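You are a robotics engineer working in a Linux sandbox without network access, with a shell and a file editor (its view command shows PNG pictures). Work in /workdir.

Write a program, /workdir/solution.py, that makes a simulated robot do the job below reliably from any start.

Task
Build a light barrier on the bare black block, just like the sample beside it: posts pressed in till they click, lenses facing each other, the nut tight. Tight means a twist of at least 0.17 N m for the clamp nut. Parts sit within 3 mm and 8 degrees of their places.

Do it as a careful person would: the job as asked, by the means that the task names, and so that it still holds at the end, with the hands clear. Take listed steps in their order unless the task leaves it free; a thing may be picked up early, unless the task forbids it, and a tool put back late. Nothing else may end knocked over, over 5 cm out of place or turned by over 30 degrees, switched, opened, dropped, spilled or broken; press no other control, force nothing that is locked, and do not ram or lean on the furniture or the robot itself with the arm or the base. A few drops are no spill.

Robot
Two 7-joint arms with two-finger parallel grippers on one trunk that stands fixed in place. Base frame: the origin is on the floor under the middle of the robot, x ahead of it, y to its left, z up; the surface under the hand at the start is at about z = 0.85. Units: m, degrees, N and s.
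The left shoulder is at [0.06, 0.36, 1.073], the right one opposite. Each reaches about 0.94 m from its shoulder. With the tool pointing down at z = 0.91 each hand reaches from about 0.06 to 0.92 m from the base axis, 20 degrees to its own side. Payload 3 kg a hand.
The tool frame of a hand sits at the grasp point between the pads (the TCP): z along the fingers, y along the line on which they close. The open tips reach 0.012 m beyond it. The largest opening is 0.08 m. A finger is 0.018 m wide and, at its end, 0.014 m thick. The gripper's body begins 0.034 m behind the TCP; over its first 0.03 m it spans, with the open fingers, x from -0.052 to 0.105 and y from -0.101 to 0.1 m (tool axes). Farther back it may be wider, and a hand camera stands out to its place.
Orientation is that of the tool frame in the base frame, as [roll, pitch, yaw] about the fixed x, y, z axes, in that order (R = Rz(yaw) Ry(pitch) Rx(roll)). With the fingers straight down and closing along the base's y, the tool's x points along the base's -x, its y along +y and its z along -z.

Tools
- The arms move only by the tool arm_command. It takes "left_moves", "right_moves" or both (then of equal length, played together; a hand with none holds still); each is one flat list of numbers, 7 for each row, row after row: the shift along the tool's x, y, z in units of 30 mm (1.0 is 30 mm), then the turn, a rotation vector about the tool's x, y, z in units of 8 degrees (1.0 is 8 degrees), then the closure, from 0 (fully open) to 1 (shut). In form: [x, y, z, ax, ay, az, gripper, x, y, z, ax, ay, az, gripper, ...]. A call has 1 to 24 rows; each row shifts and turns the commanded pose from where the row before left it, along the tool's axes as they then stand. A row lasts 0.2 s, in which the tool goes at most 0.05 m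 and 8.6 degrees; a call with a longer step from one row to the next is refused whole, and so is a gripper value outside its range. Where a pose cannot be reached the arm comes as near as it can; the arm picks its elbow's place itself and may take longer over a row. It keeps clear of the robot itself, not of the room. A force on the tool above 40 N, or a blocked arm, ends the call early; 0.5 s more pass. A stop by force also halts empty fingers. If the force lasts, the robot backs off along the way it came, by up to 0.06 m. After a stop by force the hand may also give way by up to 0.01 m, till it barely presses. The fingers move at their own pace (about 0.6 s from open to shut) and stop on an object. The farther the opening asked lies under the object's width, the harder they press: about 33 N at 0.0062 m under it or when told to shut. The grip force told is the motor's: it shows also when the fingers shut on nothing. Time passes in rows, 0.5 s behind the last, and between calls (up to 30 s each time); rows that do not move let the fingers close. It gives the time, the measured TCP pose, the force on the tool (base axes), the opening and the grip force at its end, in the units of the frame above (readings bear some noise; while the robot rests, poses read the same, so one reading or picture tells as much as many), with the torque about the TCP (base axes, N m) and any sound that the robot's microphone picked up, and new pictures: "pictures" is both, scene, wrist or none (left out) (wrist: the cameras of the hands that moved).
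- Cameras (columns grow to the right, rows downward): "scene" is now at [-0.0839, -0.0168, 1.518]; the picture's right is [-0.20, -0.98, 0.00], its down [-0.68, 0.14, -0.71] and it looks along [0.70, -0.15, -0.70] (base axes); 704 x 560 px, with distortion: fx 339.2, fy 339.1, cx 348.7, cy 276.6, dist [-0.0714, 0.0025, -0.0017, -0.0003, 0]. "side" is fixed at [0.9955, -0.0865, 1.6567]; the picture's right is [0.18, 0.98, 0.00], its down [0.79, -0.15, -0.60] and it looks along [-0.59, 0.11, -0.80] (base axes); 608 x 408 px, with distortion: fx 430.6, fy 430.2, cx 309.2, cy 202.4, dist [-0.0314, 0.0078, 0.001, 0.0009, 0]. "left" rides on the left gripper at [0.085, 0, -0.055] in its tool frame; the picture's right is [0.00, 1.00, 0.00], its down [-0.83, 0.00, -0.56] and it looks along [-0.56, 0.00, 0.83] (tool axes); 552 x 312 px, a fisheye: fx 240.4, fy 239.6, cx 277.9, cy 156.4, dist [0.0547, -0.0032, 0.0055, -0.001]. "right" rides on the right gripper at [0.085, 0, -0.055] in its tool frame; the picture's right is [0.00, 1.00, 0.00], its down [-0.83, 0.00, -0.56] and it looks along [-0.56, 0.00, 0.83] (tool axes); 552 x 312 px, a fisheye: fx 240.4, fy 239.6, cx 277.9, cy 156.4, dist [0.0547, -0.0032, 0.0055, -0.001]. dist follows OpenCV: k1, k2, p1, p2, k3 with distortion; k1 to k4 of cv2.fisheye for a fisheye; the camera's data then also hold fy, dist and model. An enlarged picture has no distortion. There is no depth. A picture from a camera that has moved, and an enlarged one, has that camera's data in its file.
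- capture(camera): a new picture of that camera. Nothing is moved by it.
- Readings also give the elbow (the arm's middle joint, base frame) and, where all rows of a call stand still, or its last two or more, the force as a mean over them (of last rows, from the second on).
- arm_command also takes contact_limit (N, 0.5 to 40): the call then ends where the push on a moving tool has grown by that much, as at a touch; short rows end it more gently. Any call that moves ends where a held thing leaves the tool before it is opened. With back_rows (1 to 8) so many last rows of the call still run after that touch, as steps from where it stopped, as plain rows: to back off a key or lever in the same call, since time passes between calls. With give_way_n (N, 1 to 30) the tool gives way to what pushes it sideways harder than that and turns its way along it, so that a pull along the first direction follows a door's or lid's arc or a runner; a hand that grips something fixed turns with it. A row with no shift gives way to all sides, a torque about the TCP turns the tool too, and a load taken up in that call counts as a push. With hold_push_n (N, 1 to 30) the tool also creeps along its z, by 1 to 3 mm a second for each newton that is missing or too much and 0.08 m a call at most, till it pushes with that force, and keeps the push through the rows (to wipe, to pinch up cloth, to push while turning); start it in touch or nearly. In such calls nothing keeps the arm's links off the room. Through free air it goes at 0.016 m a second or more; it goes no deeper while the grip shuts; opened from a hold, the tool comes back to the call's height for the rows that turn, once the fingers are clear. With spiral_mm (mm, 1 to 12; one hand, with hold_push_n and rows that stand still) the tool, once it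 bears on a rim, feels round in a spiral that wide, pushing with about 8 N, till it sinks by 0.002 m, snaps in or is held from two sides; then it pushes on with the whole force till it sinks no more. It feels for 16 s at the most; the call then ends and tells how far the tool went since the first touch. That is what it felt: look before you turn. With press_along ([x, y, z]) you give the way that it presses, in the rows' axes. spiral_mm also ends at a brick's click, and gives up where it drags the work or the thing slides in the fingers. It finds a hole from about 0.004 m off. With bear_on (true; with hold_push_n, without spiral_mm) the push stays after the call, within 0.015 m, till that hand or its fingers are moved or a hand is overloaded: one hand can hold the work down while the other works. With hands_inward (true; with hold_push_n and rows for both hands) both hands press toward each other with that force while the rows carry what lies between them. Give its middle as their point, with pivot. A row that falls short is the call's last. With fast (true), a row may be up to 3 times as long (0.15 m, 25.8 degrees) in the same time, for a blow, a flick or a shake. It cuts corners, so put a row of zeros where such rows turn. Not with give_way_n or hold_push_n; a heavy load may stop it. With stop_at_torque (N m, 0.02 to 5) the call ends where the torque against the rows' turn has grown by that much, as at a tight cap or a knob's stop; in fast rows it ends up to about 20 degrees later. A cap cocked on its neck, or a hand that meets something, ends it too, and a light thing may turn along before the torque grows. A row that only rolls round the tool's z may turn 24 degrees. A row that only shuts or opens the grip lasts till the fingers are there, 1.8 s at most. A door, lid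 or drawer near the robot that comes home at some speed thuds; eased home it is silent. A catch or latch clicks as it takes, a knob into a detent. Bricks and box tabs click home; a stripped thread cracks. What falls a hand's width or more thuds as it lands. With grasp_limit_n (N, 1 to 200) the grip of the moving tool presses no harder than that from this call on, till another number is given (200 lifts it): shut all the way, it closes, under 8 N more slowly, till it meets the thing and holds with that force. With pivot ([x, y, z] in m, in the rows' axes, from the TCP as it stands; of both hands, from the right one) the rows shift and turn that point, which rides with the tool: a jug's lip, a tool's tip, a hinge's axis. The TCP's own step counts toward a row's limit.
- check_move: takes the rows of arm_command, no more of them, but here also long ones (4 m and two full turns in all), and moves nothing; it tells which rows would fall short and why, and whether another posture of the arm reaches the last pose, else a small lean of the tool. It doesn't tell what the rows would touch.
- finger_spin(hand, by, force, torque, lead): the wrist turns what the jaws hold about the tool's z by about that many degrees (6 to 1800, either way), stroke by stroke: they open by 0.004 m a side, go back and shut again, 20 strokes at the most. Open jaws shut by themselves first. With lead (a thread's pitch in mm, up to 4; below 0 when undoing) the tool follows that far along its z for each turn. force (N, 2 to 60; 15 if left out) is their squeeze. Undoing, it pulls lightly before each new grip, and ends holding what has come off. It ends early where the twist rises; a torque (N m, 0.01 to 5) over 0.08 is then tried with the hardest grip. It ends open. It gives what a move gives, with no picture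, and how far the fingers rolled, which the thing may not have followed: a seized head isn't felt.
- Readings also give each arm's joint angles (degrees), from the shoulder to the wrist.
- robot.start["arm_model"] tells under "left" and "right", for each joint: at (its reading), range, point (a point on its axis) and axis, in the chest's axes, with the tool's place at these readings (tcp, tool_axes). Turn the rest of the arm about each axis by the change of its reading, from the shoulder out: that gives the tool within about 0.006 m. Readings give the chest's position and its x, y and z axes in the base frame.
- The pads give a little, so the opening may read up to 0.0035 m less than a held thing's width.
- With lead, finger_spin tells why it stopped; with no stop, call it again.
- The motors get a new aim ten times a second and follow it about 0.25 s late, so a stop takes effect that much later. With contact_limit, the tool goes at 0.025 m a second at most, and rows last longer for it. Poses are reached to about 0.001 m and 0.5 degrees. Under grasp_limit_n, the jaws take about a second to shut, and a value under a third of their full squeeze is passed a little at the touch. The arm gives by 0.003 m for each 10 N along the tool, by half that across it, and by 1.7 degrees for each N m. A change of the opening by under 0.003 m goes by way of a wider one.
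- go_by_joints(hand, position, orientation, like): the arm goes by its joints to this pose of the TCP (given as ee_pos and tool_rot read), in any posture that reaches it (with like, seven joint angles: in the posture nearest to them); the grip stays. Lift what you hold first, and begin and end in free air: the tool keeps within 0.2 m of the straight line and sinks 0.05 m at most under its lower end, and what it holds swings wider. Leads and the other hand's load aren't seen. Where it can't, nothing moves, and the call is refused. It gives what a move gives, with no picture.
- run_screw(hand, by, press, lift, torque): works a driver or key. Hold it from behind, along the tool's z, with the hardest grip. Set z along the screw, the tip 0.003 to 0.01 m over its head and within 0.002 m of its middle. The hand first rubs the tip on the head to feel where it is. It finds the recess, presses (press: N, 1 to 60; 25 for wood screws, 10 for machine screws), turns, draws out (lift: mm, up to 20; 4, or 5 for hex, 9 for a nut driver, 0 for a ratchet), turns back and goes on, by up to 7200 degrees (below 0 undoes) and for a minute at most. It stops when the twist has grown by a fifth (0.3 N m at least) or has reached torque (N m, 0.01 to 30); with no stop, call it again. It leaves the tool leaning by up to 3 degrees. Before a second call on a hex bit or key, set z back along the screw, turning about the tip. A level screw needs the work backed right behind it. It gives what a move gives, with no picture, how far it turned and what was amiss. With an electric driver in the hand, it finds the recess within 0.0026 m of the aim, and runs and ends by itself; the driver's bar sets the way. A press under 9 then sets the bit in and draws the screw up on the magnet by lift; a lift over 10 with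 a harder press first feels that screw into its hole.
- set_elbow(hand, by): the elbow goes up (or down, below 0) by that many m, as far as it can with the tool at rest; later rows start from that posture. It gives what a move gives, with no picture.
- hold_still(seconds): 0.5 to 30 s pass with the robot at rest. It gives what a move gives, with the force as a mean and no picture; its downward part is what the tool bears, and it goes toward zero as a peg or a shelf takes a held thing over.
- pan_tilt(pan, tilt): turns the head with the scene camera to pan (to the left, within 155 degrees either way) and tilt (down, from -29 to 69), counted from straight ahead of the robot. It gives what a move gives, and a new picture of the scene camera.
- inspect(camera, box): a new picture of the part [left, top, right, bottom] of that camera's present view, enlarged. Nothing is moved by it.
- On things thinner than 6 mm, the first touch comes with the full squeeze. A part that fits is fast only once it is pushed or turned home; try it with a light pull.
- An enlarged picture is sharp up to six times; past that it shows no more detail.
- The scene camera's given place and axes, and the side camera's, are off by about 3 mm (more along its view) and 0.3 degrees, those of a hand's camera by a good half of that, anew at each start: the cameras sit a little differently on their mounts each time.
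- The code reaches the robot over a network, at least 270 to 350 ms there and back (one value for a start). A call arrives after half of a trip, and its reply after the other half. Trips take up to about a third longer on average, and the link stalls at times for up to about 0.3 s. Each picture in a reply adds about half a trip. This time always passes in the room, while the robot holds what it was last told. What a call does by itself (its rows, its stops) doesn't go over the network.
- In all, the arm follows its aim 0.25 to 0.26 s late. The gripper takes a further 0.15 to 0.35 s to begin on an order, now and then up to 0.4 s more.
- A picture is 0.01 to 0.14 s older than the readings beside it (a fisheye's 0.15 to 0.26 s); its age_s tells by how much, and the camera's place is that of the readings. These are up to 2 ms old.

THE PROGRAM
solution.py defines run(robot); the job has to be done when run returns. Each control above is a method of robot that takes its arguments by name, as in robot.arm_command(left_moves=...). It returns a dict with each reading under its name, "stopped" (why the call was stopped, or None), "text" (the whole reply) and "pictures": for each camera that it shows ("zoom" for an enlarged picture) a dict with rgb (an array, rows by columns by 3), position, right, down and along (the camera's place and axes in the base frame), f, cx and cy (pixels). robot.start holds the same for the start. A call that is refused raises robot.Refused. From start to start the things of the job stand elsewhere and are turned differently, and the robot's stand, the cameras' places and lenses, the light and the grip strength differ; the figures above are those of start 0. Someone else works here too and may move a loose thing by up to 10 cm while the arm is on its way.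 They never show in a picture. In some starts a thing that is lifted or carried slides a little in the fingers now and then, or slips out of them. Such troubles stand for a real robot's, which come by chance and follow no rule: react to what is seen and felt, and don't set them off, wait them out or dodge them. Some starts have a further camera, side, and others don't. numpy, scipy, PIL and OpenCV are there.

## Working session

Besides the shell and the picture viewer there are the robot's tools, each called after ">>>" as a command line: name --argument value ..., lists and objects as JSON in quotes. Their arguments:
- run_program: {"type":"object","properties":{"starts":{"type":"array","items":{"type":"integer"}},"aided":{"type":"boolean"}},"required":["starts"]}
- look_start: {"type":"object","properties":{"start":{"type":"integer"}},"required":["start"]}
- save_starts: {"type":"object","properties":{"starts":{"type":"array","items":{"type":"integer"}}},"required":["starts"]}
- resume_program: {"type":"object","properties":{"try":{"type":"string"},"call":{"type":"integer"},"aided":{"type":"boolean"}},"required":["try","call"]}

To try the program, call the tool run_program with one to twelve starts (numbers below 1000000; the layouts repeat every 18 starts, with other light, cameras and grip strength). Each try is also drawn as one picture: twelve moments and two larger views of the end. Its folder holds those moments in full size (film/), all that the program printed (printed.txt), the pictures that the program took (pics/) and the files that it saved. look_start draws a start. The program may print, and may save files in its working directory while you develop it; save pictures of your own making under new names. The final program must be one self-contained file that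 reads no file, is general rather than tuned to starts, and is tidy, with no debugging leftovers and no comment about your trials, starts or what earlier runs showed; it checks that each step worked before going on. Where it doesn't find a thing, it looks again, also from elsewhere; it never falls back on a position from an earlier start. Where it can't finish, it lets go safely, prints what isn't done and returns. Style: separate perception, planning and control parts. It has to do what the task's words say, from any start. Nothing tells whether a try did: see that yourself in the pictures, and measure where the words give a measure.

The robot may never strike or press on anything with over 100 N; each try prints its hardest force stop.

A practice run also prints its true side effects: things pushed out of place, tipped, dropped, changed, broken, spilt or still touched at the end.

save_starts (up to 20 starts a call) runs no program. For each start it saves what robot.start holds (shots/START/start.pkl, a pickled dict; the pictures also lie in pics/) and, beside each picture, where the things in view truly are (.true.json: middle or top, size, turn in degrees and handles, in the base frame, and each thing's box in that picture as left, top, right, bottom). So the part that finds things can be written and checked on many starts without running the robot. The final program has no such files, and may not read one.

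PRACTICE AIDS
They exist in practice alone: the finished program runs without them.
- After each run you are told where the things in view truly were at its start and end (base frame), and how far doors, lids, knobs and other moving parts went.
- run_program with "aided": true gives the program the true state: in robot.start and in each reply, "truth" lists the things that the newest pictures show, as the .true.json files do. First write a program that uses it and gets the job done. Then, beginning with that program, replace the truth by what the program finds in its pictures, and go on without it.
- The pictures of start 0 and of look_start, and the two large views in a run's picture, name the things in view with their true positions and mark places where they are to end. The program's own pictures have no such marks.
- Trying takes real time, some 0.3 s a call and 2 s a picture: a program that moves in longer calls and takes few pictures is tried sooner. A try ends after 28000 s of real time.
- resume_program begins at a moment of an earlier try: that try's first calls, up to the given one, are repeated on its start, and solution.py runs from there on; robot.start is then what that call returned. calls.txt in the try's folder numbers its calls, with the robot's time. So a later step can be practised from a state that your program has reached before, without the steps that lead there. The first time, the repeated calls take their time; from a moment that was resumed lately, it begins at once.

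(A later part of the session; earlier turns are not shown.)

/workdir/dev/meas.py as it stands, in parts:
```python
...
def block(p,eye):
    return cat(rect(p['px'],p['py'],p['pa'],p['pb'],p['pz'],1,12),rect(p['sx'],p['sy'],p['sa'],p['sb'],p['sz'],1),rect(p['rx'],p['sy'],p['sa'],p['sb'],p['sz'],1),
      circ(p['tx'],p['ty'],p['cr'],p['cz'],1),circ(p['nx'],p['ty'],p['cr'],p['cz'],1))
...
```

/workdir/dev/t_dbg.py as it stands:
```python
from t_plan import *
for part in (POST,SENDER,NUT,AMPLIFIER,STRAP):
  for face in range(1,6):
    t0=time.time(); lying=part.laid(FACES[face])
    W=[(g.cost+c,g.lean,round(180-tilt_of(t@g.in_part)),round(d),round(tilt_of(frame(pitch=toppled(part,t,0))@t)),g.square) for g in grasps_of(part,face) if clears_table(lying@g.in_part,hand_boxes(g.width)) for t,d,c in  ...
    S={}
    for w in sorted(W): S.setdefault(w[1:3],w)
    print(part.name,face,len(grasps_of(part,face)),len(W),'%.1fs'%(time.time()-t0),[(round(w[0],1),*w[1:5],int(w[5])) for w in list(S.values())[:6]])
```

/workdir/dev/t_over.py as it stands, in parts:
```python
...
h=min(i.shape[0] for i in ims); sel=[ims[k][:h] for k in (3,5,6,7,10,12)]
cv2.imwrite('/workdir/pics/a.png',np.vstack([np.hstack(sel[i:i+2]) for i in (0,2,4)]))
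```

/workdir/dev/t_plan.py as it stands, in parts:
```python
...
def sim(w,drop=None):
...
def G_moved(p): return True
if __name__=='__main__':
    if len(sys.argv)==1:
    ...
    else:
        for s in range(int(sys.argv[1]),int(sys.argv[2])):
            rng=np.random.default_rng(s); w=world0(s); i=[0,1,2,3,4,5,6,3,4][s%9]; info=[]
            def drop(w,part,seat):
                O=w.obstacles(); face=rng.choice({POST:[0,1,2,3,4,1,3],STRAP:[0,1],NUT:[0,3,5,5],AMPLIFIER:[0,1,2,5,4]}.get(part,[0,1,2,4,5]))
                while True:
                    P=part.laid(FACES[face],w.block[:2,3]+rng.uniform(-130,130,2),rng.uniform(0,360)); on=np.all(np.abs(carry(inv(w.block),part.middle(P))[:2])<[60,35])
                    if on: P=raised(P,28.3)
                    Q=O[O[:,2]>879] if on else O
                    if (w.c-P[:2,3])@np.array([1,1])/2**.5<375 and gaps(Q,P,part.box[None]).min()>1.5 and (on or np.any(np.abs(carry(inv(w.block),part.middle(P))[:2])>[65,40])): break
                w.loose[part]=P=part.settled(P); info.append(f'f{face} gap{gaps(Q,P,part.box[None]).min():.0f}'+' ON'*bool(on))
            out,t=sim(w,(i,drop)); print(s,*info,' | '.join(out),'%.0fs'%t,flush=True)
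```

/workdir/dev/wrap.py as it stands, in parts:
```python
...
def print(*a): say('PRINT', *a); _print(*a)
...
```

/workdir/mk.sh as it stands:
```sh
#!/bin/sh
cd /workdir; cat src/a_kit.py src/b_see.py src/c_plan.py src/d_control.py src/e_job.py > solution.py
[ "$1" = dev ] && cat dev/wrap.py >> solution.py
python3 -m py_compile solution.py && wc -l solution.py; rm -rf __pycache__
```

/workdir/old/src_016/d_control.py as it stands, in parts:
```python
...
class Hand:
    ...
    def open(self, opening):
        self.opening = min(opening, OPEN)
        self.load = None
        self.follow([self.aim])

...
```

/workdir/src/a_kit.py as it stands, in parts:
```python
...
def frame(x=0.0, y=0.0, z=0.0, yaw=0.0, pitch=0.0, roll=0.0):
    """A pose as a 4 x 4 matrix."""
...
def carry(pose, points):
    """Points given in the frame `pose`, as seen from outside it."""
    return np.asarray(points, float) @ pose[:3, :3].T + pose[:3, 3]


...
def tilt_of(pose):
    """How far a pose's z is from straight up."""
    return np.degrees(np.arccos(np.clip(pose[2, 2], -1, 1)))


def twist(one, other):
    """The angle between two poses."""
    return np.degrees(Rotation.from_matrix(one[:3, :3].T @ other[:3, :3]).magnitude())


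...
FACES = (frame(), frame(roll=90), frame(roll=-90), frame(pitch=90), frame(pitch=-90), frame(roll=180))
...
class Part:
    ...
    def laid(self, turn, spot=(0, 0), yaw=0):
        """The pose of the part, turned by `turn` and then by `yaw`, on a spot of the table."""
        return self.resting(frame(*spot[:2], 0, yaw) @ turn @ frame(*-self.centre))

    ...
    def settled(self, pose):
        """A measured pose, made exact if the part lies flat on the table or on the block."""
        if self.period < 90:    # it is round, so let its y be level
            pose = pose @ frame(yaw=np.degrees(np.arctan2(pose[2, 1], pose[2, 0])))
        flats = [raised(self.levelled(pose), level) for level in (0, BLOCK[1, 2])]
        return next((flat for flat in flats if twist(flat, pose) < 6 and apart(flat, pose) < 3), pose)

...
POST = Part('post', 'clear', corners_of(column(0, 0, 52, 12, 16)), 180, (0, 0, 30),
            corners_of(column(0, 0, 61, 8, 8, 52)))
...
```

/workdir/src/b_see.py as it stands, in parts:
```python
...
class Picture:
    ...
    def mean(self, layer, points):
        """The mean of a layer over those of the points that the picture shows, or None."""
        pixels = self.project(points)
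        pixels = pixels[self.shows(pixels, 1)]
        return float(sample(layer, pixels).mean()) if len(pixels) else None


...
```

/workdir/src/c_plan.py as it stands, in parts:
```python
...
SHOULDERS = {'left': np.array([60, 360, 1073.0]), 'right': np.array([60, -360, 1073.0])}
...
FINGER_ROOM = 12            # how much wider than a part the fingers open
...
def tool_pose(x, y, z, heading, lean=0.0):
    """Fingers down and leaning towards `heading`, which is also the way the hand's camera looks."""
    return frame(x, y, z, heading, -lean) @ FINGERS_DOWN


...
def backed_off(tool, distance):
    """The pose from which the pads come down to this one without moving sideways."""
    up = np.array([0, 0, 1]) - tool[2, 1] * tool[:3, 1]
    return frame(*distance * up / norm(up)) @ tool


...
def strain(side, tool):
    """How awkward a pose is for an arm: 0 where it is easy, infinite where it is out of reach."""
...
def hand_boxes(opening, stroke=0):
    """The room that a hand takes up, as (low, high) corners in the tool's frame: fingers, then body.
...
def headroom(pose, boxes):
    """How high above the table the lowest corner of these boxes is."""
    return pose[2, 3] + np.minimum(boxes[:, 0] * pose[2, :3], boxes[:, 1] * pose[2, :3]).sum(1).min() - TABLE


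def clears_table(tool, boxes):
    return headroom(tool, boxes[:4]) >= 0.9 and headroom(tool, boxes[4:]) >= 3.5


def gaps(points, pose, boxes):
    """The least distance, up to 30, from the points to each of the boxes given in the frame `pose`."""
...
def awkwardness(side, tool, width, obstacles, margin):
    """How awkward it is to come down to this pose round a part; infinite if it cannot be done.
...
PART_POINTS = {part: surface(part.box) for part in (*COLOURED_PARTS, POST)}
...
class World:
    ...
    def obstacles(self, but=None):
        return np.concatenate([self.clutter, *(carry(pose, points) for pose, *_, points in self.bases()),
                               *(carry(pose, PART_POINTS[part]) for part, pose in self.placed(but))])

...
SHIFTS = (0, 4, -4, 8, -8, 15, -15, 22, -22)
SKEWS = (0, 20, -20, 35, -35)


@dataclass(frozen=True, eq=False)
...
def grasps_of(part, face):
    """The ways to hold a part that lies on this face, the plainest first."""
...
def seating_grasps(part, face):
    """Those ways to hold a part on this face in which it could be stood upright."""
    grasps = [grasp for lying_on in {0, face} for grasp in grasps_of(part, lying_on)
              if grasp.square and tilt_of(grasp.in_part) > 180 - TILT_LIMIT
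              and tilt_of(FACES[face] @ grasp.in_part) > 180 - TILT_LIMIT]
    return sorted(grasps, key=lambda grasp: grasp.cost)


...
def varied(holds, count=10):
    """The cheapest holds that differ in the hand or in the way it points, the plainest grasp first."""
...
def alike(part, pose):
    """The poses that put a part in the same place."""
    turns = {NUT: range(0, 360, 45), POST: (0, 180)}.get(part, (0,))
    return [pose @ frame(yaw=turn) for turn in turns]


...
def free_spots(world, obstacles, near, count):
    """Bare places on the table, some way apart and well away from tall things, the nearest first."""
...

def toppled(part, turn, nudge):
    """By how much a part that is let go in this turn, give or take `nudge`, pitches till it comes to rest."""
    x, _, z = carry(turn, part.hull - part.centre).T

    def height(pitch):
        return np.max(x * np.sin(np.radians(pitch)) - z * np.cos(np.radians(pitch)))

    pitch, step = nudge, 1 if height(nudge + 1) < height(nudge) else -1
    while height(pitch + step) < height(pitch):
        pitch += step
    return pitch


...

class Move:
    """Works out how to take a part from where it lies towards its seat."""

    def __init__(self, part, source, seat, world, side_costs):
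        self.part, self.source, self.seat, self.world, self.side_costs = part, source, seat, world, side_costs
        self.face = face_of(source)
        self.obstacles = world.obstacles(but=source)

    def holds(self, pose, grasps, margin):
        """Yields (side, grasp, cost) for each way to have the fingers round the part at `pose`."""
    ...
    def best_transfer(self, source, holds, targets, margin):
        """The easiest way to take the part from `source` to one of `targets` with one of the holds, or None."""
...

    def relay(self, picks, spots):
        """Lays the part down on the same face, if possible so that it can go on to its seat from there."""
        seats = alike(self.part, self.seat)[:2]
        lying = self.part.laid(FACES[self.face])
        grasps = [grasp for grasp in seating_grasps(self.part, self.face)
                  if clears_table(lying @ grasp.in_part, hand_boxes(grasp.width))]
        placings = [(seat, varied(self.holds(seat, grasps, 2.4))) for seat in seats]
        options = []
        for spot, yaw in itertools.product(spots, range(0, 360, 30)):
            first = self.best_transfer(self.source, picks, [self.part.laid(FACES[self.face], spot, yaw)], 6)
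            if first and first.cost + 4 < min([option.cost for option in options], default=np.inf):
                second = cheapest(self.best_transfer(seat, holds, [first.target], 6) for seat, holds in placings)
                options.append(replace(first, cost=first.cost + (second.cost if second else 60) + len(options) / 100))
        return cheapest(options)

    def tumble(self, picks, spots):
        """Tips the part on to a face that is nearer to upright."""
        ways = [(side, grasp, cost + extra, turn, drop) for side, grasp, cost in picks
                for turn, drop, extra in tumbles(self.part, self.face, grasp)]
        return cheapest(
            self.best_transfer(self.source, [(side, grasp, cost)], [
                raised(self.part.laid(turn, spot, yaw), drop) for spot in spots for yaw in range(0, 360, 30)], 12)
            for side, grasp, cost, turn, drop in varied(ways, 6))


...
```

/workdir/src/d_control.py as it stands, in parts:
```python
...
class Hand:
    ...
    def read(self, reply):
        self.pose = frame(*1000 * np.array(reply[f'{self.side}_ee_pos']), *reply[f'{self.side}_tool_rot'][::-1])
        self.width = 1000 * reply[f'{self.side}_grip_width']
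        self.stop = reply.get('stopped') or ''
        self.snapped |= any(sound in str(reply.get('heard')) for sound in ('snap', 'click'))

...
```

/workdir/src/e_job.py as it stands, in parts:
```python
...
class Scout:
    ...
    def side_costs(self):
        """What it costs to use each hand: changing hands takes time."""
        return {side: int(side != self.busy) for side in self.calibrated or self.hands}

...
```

```bash
cd /workdir && python3 - <<'E'
C='src/c_plan.py'
s=open(C).read(); a=s.index("def toppled("); b=s.index("class Move")
s=s[:a]+'''def toppled(part, turn):
    """The turn in which a part comes to rest if it is let go in this one, or None if that is unsure."""
    pitches = np.arange(-120, 121)
    x, _, z = carry(turn, part.hull - part.centre).T
    slopes = np.diff((np.outer(np.sin(np.radians(pitches)), x) - np.outer(np.cos(np.radians(pitches)), z)).max(1))
    way = np.sign(slopes[120])
    if np.any(np.sign(slopes[116:125]) != way):
        return None
    rise = np.sign(slopes[120::-int(way)]) != way
    return frame(pitch=-way * rise.argmax()) @ turn


@functools.lru_cache(None)
def tumbles(part, face, grasp):
    """Lists (turn, drop, cost): ways to let a part go so far tipped that it comes to rest nearer to upright."""
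    ways, boxes = [], hand_boxes(0)
    for lean, tool in () if grasp.skew else TIPPINGS.items():
        turn = tool @ inv(grasp.in_part)
        turn[:3, 3] = 0
        tool = part.laid(turn) @ grasp.in_part
        drop = max(4.5 - headroom(tool, boxes[4:]), 1.5 - headroom(tool, boxes[:4]), 0)
        landing = toppled(part, turn) if drop < 13 else None
        if landing is not None and (tilt_of(landing) < 5 or tilt_of(landing) < tilt_of(FACES[face]) - 60):
            ways.append((turn, drop, 4 + twist(turn, landing) / 15 + drop / 4 + tilt_of(landing) / 9 + 3 * (lean < -55)))
    return ways


'''+s[b:]
s=s.replace("SKEWS = (0, 20, -20, 35, -35)\n","SKEWS = (0, 20, -20, 35, -35)\nTIPPINGS = {lean: tool_pose(0, 0, 0, 0, lean) for lean in (22, 29, 35, 43, -43, -49, -55, -62, -68)}\n")
open(C,'w').write(s)
E
sed -i 's/frame(pitch=toppled(part,t,0))@t/toppled(part,t)/; s/values())\[:6\]\])/values())[:6]],flush=True)/' dev/t_dbg.py
cd dev; timeout 200 python3 t_dbg.py > /tmp/o.txt 2>&1; sed 's/np.float64//g' /tmp/o.txt
```

```text
post 1 2340 170 4.4s [((8.8), 22, 55, 0, 0, 1), ((11.4), 15, 62, 1, 0, 1), ((11.5), -43, 35, 1, 1, 1), ((11.8), 22, 62, 2, 0, 1), ((12.1), 15, 68, 0, 0, 1), ((13.6), -35, 43, 4, 1, 1)]
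post 2 2340 170 4.6s [((8.8), 22, 55, 0, 0, 1), ((11.4), 15, 62, 1, 0, 1), ((11.5), -43, 35, 1, 1, 1), ((11.8), 22, 62, 2, 0, 1), ((12.1), 15, 68, 0, 0, 1), ((13.6), -35, 43, 4, 1, 1)]
post 3 1404 39 2.8s [((12.3), 22, 62, 2, 0, 1), ((12.7), 15, 68, 0, 0, 1), ((14.6), -43, 43, 6, 1, 1)]
post 4 1404 39 3.0s [((12.3), 22, 62, 2, 0, 1), ((12.7), 15, 68, 0, 0, 1), ((14.6), -43, 43, 6, 1, 1)]
post 5 2184 5004 6.9s [((17.5), 0, 55, 0, 90, 1), ((17.8), 0, 49, 0, 90, 1), ((18.2), 0, 43, 0, 90, 1), ((18.4), 8, 49, 0, 90, 1), ((18.5), 8, 55, 2, 90, 1), ((18.5), 15, 49, 0, 90, 1)]
sender head 1 1820 184 2.0s [((13.9), 8, 49, 0, 0, 0), ((14.2), 15, 43, 0, 0, 0), ((14.2), 15, 49, 1, 0, 0), ((14.3), 22, 43, 0, 0, 0), ((14.6), 22, 49, 0, 0, 0), ((15.1), 8, 55, 4, 0, 0)]
sender head 2 1820 184 2.0s [((13.9), 8, 49, 0, 0, 0), ((14.2), 15, 43, 0, 0, 0), ((14.2), 15, 49, 1, 0, 0), ((14.3), 22, 43, 0, 0, 0), ((14.6), 22, 49, 0, 0, 0), ((15.1), 8, 55, 4, 0, 0)]
sender head 3 2184 248 2.4s [((9.4), 8, 49, 0, 0, 1), ((9.6), 15, 43, 0, 0, 1), ((9.7), 22, 43, 0, 0, 1), ((9.7), 15, 49, 1, 0, 1), ((10.0), 22, 49, 0, 0, 1), ((10.1), 29, 43, 0, 0, 1)]
sender head 4 1820 184 2.7s [((9.4), 8, 49, 0, 0, 1), ((9.7), 15, 43, 0, 0, 1), ((9.7), 15, 49, 1, 0, 1), ((9.8), 22, 43, 0, 0, 1), ((10.1), 22, 49, 0, 0, 1), ((10.7), 8, 55, 4, 0, 1)]
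sender head 5 1820 1025 3.3s [((17.7), 22, 49, 0, 53, 1), ((18.5), 15, 55, 2, 53, 1), ((18.9), 22, 55, 4, 53, 1), ((18.9), 0, 43, 0, 90, 1), ((19.0), 0, 49, 0, 90, 1), ((19.5), 8, 43, 0, 90, 1)]
clamp nut 1 1820 82 2.3s [((11.2), 22, 43, 3, 0, 1), ((11.3), 15, 49, 2, 0, 1), ((11.6), 22, 49, 3, 0, 1), ((12.5), 8, 55, 9, 0, 1), ((12.7), 15, 55, 9, 0, 1), ((13.0), -43, 22, 2, 1, 1)]
clamp nut 2 1820 82 2.1s [((11.2), 22, 43, 3, 0, 1), ((11.3), 15, 49, 2, 0, 1), ((11.6), 22, 49, 3, 0, 1), ((12.5), 8, 55, 9, 0, 1), ((12.7), 15, 55, 9, 0, 1), ((13.0), -43, 22, 2, 1, 1)]
clamp nut 3 1820 82 2.2s [((11.2), 22, 43, 3, 0, 1), ((11.3), 15, 49, 2, 0, 1), ((11.6), 22, 49, 3, 0, 1), ((12.5), 8, 55, 9, 0, 1), ((12.7), 15, 55, 9, 0, 1), ((13.0), -43, 22, 2, 1, 1)]
clamp nut 4 1820 82 2.6s [((11.2), 22, 43, 3, 0, 1), ((11.3), 15, 49, 2, 0, 1), ((11.6), 22, 49, 3, 0, 1), ((12.5), 8, 55, 9, 0, 1), ((12.7), 15, 55, 9, 0, 1), ((13.0), -43, 22, 2, 1, 1)]
clamp nut 5 1404 72 3.7s [((22.6), 22, 55, 7, 90, 1)]
amplifier 1 2808 552 6.3s [((14.7), 0, 49, 0, 0, 0), ((15.0), 0, 43, 0, 0, 0), ((15.3), 8, 49, 0, 0, 0), ((15.5), 0, 55, 0, 0, 0), ((15.5), 8, 43, 0, 0, 0), ((15.6), 15, 49, 0, 0, 0)]
amplifier 2 2808 552 6.1s [((14.7), 0, 49, 0, 0, 0), ((15.0), 0, 43, 0, 0, 0), ((15.3), 8, 49, 0, 0, 0), ((15.5), 0, 55, 0, 0, 0), ((15.5), 8, 43, 0, 0, 0), ((15.6), 15, 49, 0, 0, 0)]
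amplifier 3 2496 876 5.2s [((8.8), 0, 55, 0, 0, 1), ((9.0), 0, 49, 0, 0, 1), ((9.4), 0, 43, 0, 0, 1), ((9.5), 8, 49, 0, 0, 1), ((9.7), 15, 49, 0, 0, 1), ((9.9), 8, 43, 0, 0, 1)]
amplifier 4 2496 1227 6.1s [((8.7), 0, 55, 0, 0, 1), ((9.0), 0, 49, 0, 0, 1), ((9.4), 0, 43, 0, 0, 1), ((9.5), 8, 49, 0, 0, 1), ((9.7), 15, 49, 0, 0, 1), ((9.9), 8, 43, 0, 0, 1)]
amplifier 5 2340 448 5.4s [((20.4), 22, 55, 0, 90, 1), ((21.4), 29, 49, 0, 90, 1), ((21.7), 29, 55, 0, 90, 1), ((21.8), 29, 43, 0, 90, 1), ((23.9), -43, 35, 0, 89, 1), ((24.2), 15, 62, 3, 90, 1)]
clamp strap 1 3104 455 7.5s [((12.5), 0, 43, 0, 0, 1), ((13.0), 0, 49, 0, 0, 1), ((13.2), 8, 43, 1, 0, 1), ((13.6), 15, 43, 0, 0, 1), ((13.8), 8, 49, 1, 0, 1), ((13.9), 22, 43, 0, 0, 1)]
clamp strap 2 3104 455 7.7s [((12.5), 0, 43, 0, 0, 1), ((13.0), 0, 49, 0, 0, 1), ((13.2), 8, 43, 1, 0, 1), ((13.6), 15, 43, 0, 0, 1), ((13.8), 8, 49, 1, 0, 1), ((13.9), 22, 43, 0, 0, 1)]
clamp strap 3 2184 1259 4.7s [((7.9), 0, 55, 0, 0, 1), ((8.2), 0, 49, 0, 0, 1), ((8.6), 0, 43, 0, 0, 1), ((8.7), 8, 55, 1, 0, 1), ((8.8), 8, 49, 0, 0, 1), ((8.9), 15, 49, 0, 0, 1)]
clamp strap 4 2184 1259 5.1s [((7.9), 0, 55, 0, 0, 1), ((8.2), 0, 49, 0, 0, 1), ((8.6), 0, 43, 0, 0, 1), ((8.7), 8, 55, 1, 0, 1), ((8.8), 8, 49, 0, 0, 1), ((8.9), 15, 49, 0, 0, 1)]
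clamp strap 5 1040 32 2.3s [((24.5), 22, 49, 2, 90, 1), ((25.6), 15, 55, 9, 90, 1), ((26.0), 22, 55, 10, 90, 1), ((27.8), -43, 29, 9, 89, 1)]
```

```bash
cd /workdir && python3 - <<'E'
C='src/c_plan.py'
s=open(C).read(); a=s.index("    way = np.sign(slopes[120])"); b=s.index("@functools.lru_cache(None)\ndef tumbles")
s=s[:a]+'''    rests = []
    for start in (114, 126):
        way = 1 if slopes[start] < 0 else -1
        rests.append(pitches[start] + way * np.argmax(way * slopes[start::way] > 0))
    return frame(pitch=max(rests)) @ turn if np.ptp(rests) < 3 else None


'''+s[b:]
s=s.replace(" + 3 * (lean < -55)))","))").replace("    for lean, tool in () if grasp.skew else TIPPINGS.items():","    for tool in () if grasp.skew else TIPPINGS:")
s=s.replace("TIPPINGS = {lean: tool_pose(0, 0, 0, 0, lean) for lean in (22, 29, 35, 43, -43, -49, -55, -62, -68)}","TIPPINGS = [tool_pose(0, 0, 0, 0, lean) for lean in (22, 29, 35, 47, -43, -49, -55, -61, -68)]")
open(C,'w').write(s)
s=open('dev/t_plan.py').read()
s=s.replace("for s in range(int(sys.argv[1]),int(sys.argv[2])):","for s in (range(int(sys.argv[1]),int(sys.argv[2])) if sys.argv[1]!='-' else map(int,sys.argv[2:])):")
s=s.replace("            out,t=sim(w,(i,drop))","            out,t=sim(w,(i,drop))").replace("w.loose[part]=P=part.settled(P); info","w.loose[part]=P=part.settled(P); pickle.dump(([(q.name,x) for q,x in w.loose.items()],w.mounted and len(w.mounted),w.stocked),open(f'/tmp/case{s}.pkl','wb')); info")
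open('dev/t_plan.py','w').write(s)
E
cd dev; (timeout 500 python3 t_plan.py - 2 6 7 12 17 29 > /tmp/p1.txt 2>&1 & timeout 500 python3 t_plan.py - 32 43 20 21 22 23 24 25 26 > /tmp/p2.txt 2>&1; wait); cat /tmp/p1.txt /tmp/p2.txt
```

```text
2 f5 gap3 nut L30 l15 REL t61>f4 | nut L20 K REL>f4 | nut L10 l22 t68 31s
6 f2 gap2 rec NONE 16s
7 f3 gap8 pos L69 REL>f3 | pos L15 l22 REL t61>f0 | pos L1 19s
12 f4 gap6 pos L69 l22 REL>f4 | pos L66 REL>f4 | pos L65 l15 REL>f4 | pos L64 l8 REL>f4 | pos L64 l8 REL>f4 | LOOP 88s
17 f1 gap2 pos NONE 24s
29 f5 gap30 nut L28 l22 REL t55>f4 | nut L19 l8 REL t55>f0 | nut L3 45s
32 f5 gap3 sen L26 l15 REL t55>f3 | sen L14 l15 REL t49>f0 | sen L3 42s
43 f3 gap30 pos R17 l15 REL t68>f0 | pos L2 20s
20 f5 gap15 nut R29 l22 REL t55>f4 | nut R12 l22 t68 45s
21 f2 gap4 pos L29 l-35 K REL>f2 | pos L11 l-43 t47 23s
22 f1 gap30 pos L13 l22 t68 3s
23 f0 gap25 sen R10 l-35 4s
24 f1 gap15 ON rec NONE 14s
25 f3 gap30 pos L15 l22 REL t61>f0 | pos L1 19s
26 f3 gap30 pos R13 l22 t68 1s
```

```bash
cd /workdir/dev && python3 - <<'E'
s=open('t_plan.py').read()
a=s.index("            rng=np.random.default_rng(s)"); b=s.index("            out,t=sim(w,(i,drop))")
body=s[a:b]
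s=s[:a]+"            w,i,drop,info=case(s)\n"+s[b:]
fn="def case(s):\n"+"".join(l[8:]+"\n" for l in body.splitlines())+"    return w,i,drop,info\n"
s=s.replace("if __name__=='__main__':",fn+"if __name__=='__main__':")
open('t_plan.py','w').write(s)
E
cat > t_dbg.py <<'E'
from t_plan import *
import collections
ims=[]
for s in map(int,sys.argv[1:]):
    w,i,drop,info=case(s)
    for part,seat in w.design[:i]:
        w.loose.pop(part,None); w.mounted.append((part,seat))
        if part is POST: del w.stocked[0]
    part,seat=w.design[i]
    if part is POST: del w.stocked[0]
    w.loose.pop(part,None); drop(w,part,seat); src=w.loose[part]
    m=Move(part,src,w.block@seat,w,{'left':0,'right':0}); c=w.block[:2,3]
    im=np.full((600,600,3),255,np.uint8); px=lambda p:(int(300-(p[1]-c[1])*1.3),int(300-(p[0]-c[0])*1.3))
    for p in w.bare_table: cv2.circle(im,px(p),1,(200,255,200),-1)
    for p in m.obstacles[np.argsort(m.obstacles[:,2])]: h=min((p[2]-850)/100,1); cv2.circle(im,px(p),2,(int(255*(1-h)),100,int(255*h)),-1)
    for p in carry(src,PART_POINTS[part]): cv2.circle(im,px(p),1,(0,160,0),-1)
    cv2.circle(im,px(carry(src,part.nose.mean(0)) if len(part.nose) else src[:3,3]),3,(0,0,0),-1)
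    for p in free_spots(w,m.obstacles,(src[:3,3]+m.seat[:3,3])/2,16): cv2.circle(im,px(p),4,(0,0,0),1)
    cv2.putText(im,f'{s} {part.name} f{m.face} blk {c.round()}',(5,15),0,.5,(0,0,0)); ims.append(im)
    why=collections.Counter()
    for g in grasps_of(part,m.face):
        T=src@g.in_part; B=hand_boxes(g.width,FINGER_ROOM)
        if not clears_table(T,B): why['table']+=1; continue
        r=np.min([gaps(m.obstacles,backed_off(T,h),B) for h in (0,15,30,50)],0)
        if r[:4].min()<1.2: why['finger']+=1
        elif r[4:].min()<3.5: why[f'body{r[4:].argmin()}']+=1
        elif min(strain(sd,T) for sd in SHOULDERS)==np.inf: why['arm']+=1
        else: why['ok']+=1
    print(s,info,dict(why))
cv2.imwrite('/workdir/pics/a.png',np.vstack([np.hstack(ims[:2]),np.hstack(ims[2:4])]) if len(ims)==4 else np.hstack(ims))
E
timeout 300 python3 t_dbg.py 6 12 17 24
```

```text
6 ['f2 gap2'] {'finger': 1396, 'table': 420, 'body0': 4}
12 ['f4 gap6'] {'body0': 484, 'body3': 25, 'ok': 109, 'table': 324, 'body4': 7, 'body2': 32, 'body1': 32, 'finger': 391}
17 ['f1 gap2'] {'finger': 1800, 'table': 540}
24 ['f1 gap15 ON'] {'finger': 1708, 'table': 112}
```

View /workdir/pics/a.png

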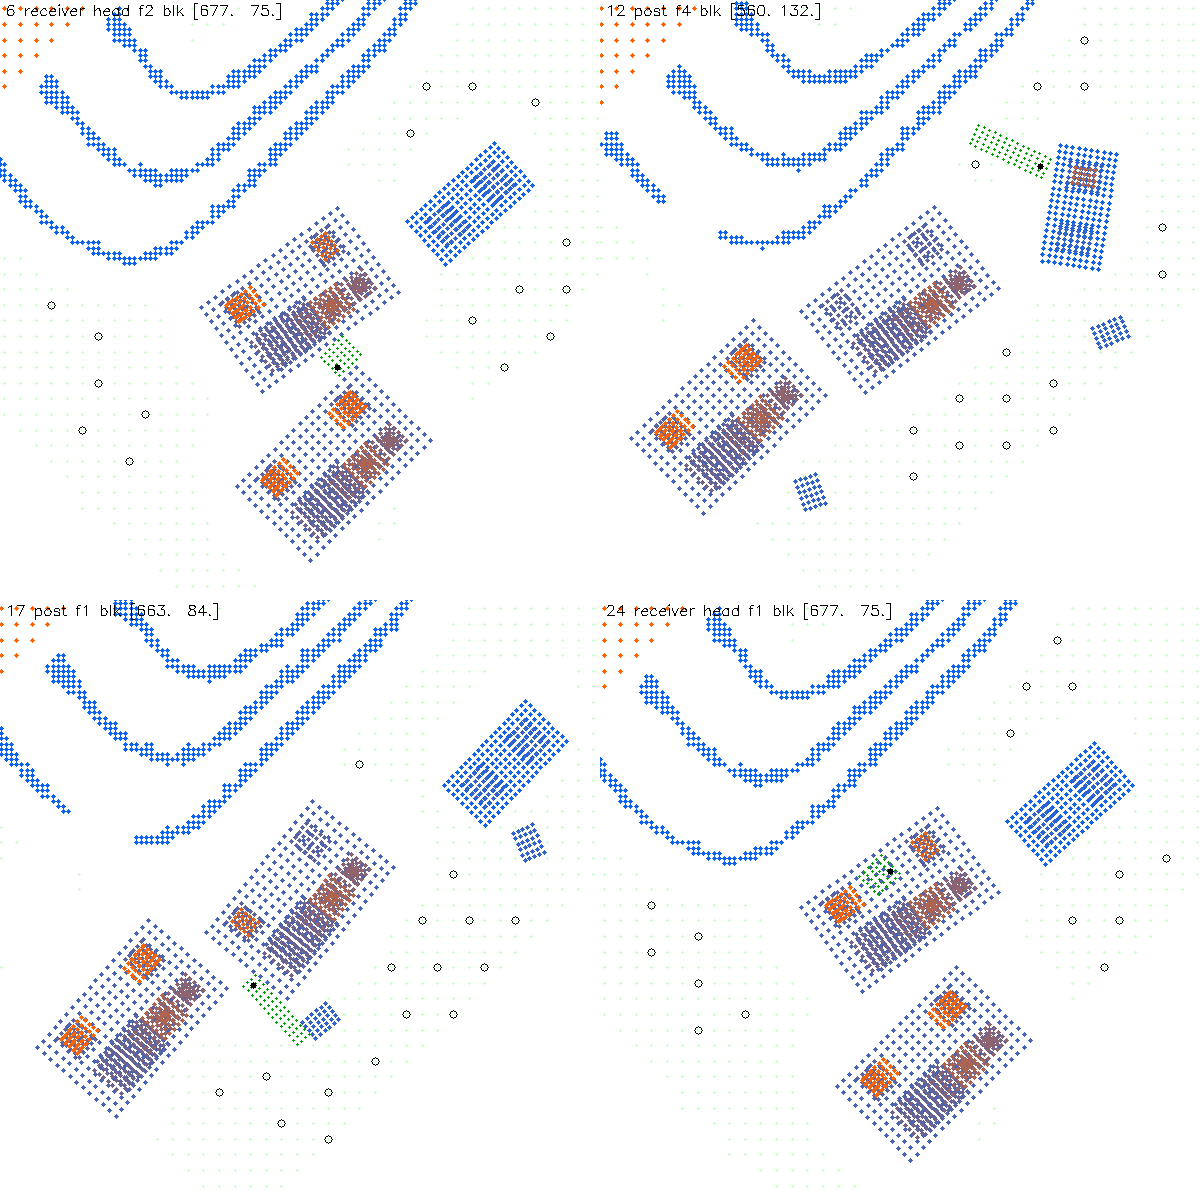

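```bash
cd /workdir && python3 - <<'E'
C='src/c_plan.py'
s=open(C).read(); a=s.index("    def relay(self"); b=s.index("    def tumble(self")
s=s[:a]+'''    def ways_on(self):
        """The holds by which the part could go on if it lay free, with the cost of all but taking it."""
        lying = self.part.laid(FACES[self.face])

        def usable(grasps):
            return [grasp for grasp in grasps if clears_table(lying @ grasp.in_part, hand_boxes(grasp.width))]

        ways = [hold for seat in alike(self.part, self.seat)[:2]
                for hold in varied(self.holds(seat, usable(seating_grasps(self.part, self.face)), 2.4))]
        ways += varied([(side, grasp, side_cost + grasp.cost + extra + 3) for side, side_cost in self.side_costs.items()
                        for grasp in usable(grasps_of(self.part, self.face) if self.face else ())
                        for _, _, extra in tumbles(self.part, self.face, grasp)], 4)
        return sorted(ways, key=lambda way: way[2])

    def relay(self, picks, spots):
        """Lays the part down on the same face, where it is easiest to go on with."""
        ways, best = self.ways_on(), None
        for spot, yaw in itertools.product(spots, range(0, 360, 30)):
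            first = self.best_transfer(self.source, picks, [self.part.laid(FACES[self.face], spot, yaw)], 6)
            for side, grasp, cost in ways if first else ():
                if best and first.cost + cost + 0.3 > best.cost:
                    break
                cost += first.cost + awkwardness(side, first.target @ grasp.in_part, grasp.width, self.obstacles, 6)
                if cost + 0.3 < (best.cost if best else np.inf):
                    best = replace(first, cost=cost)
        return best

'''+s[b:]
open(C,'w').write(s)
E
cd dev; (timeout 250 python3 t_plan.py - 12 7 3 5 > /tmp/p1.txt 2>&1 & timeout 250 python3 t_plan.py - 2 19 36 41 > /tmp/p2.txt 2>&1; wait); cat /tmp/p1.txt /tmp/p2.txt; cd ..; ./mk.sh dev; cd dev; (timeout 1500 python3 t_plan.py > /tmp/p3.txt 2>&1 &)
```

```text
12 f4 gap6 pos L22 l22 REL>f4 | pos L15 l22 REL t61>f0 | pos L2 39s
7 f3 gap8 pos L23 REL>f3 | pos L15 l22 REL t61>f0 | pos L1 20s
3 f1 gap21 pos R15 REL>f1 | pos R10 l-43 t47 28s
5 f4 gap14 sen L23 l-43 REL>f4 | sen L14 l15 REL t49>f0 | sen L3 38s
2 f5 gap3 nut L30 l15 REL t61>f4 | nut L19 K REL>f4 | nut L10 l22 t68 42s
19 f1 gap17 rap L17 REL>f1 | rap L15 REL t43>f0 | rap R5 54s
36 f1 gap11 amp L24 l8 REL>f1 | amp L18 X REL t49>f0 | amp L7 57s
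41 f4 gap11 sen R19 l8 REL>f4 | sen L15 l15 REL t49>f0 | sen L3 42s
2236 solution.py
```

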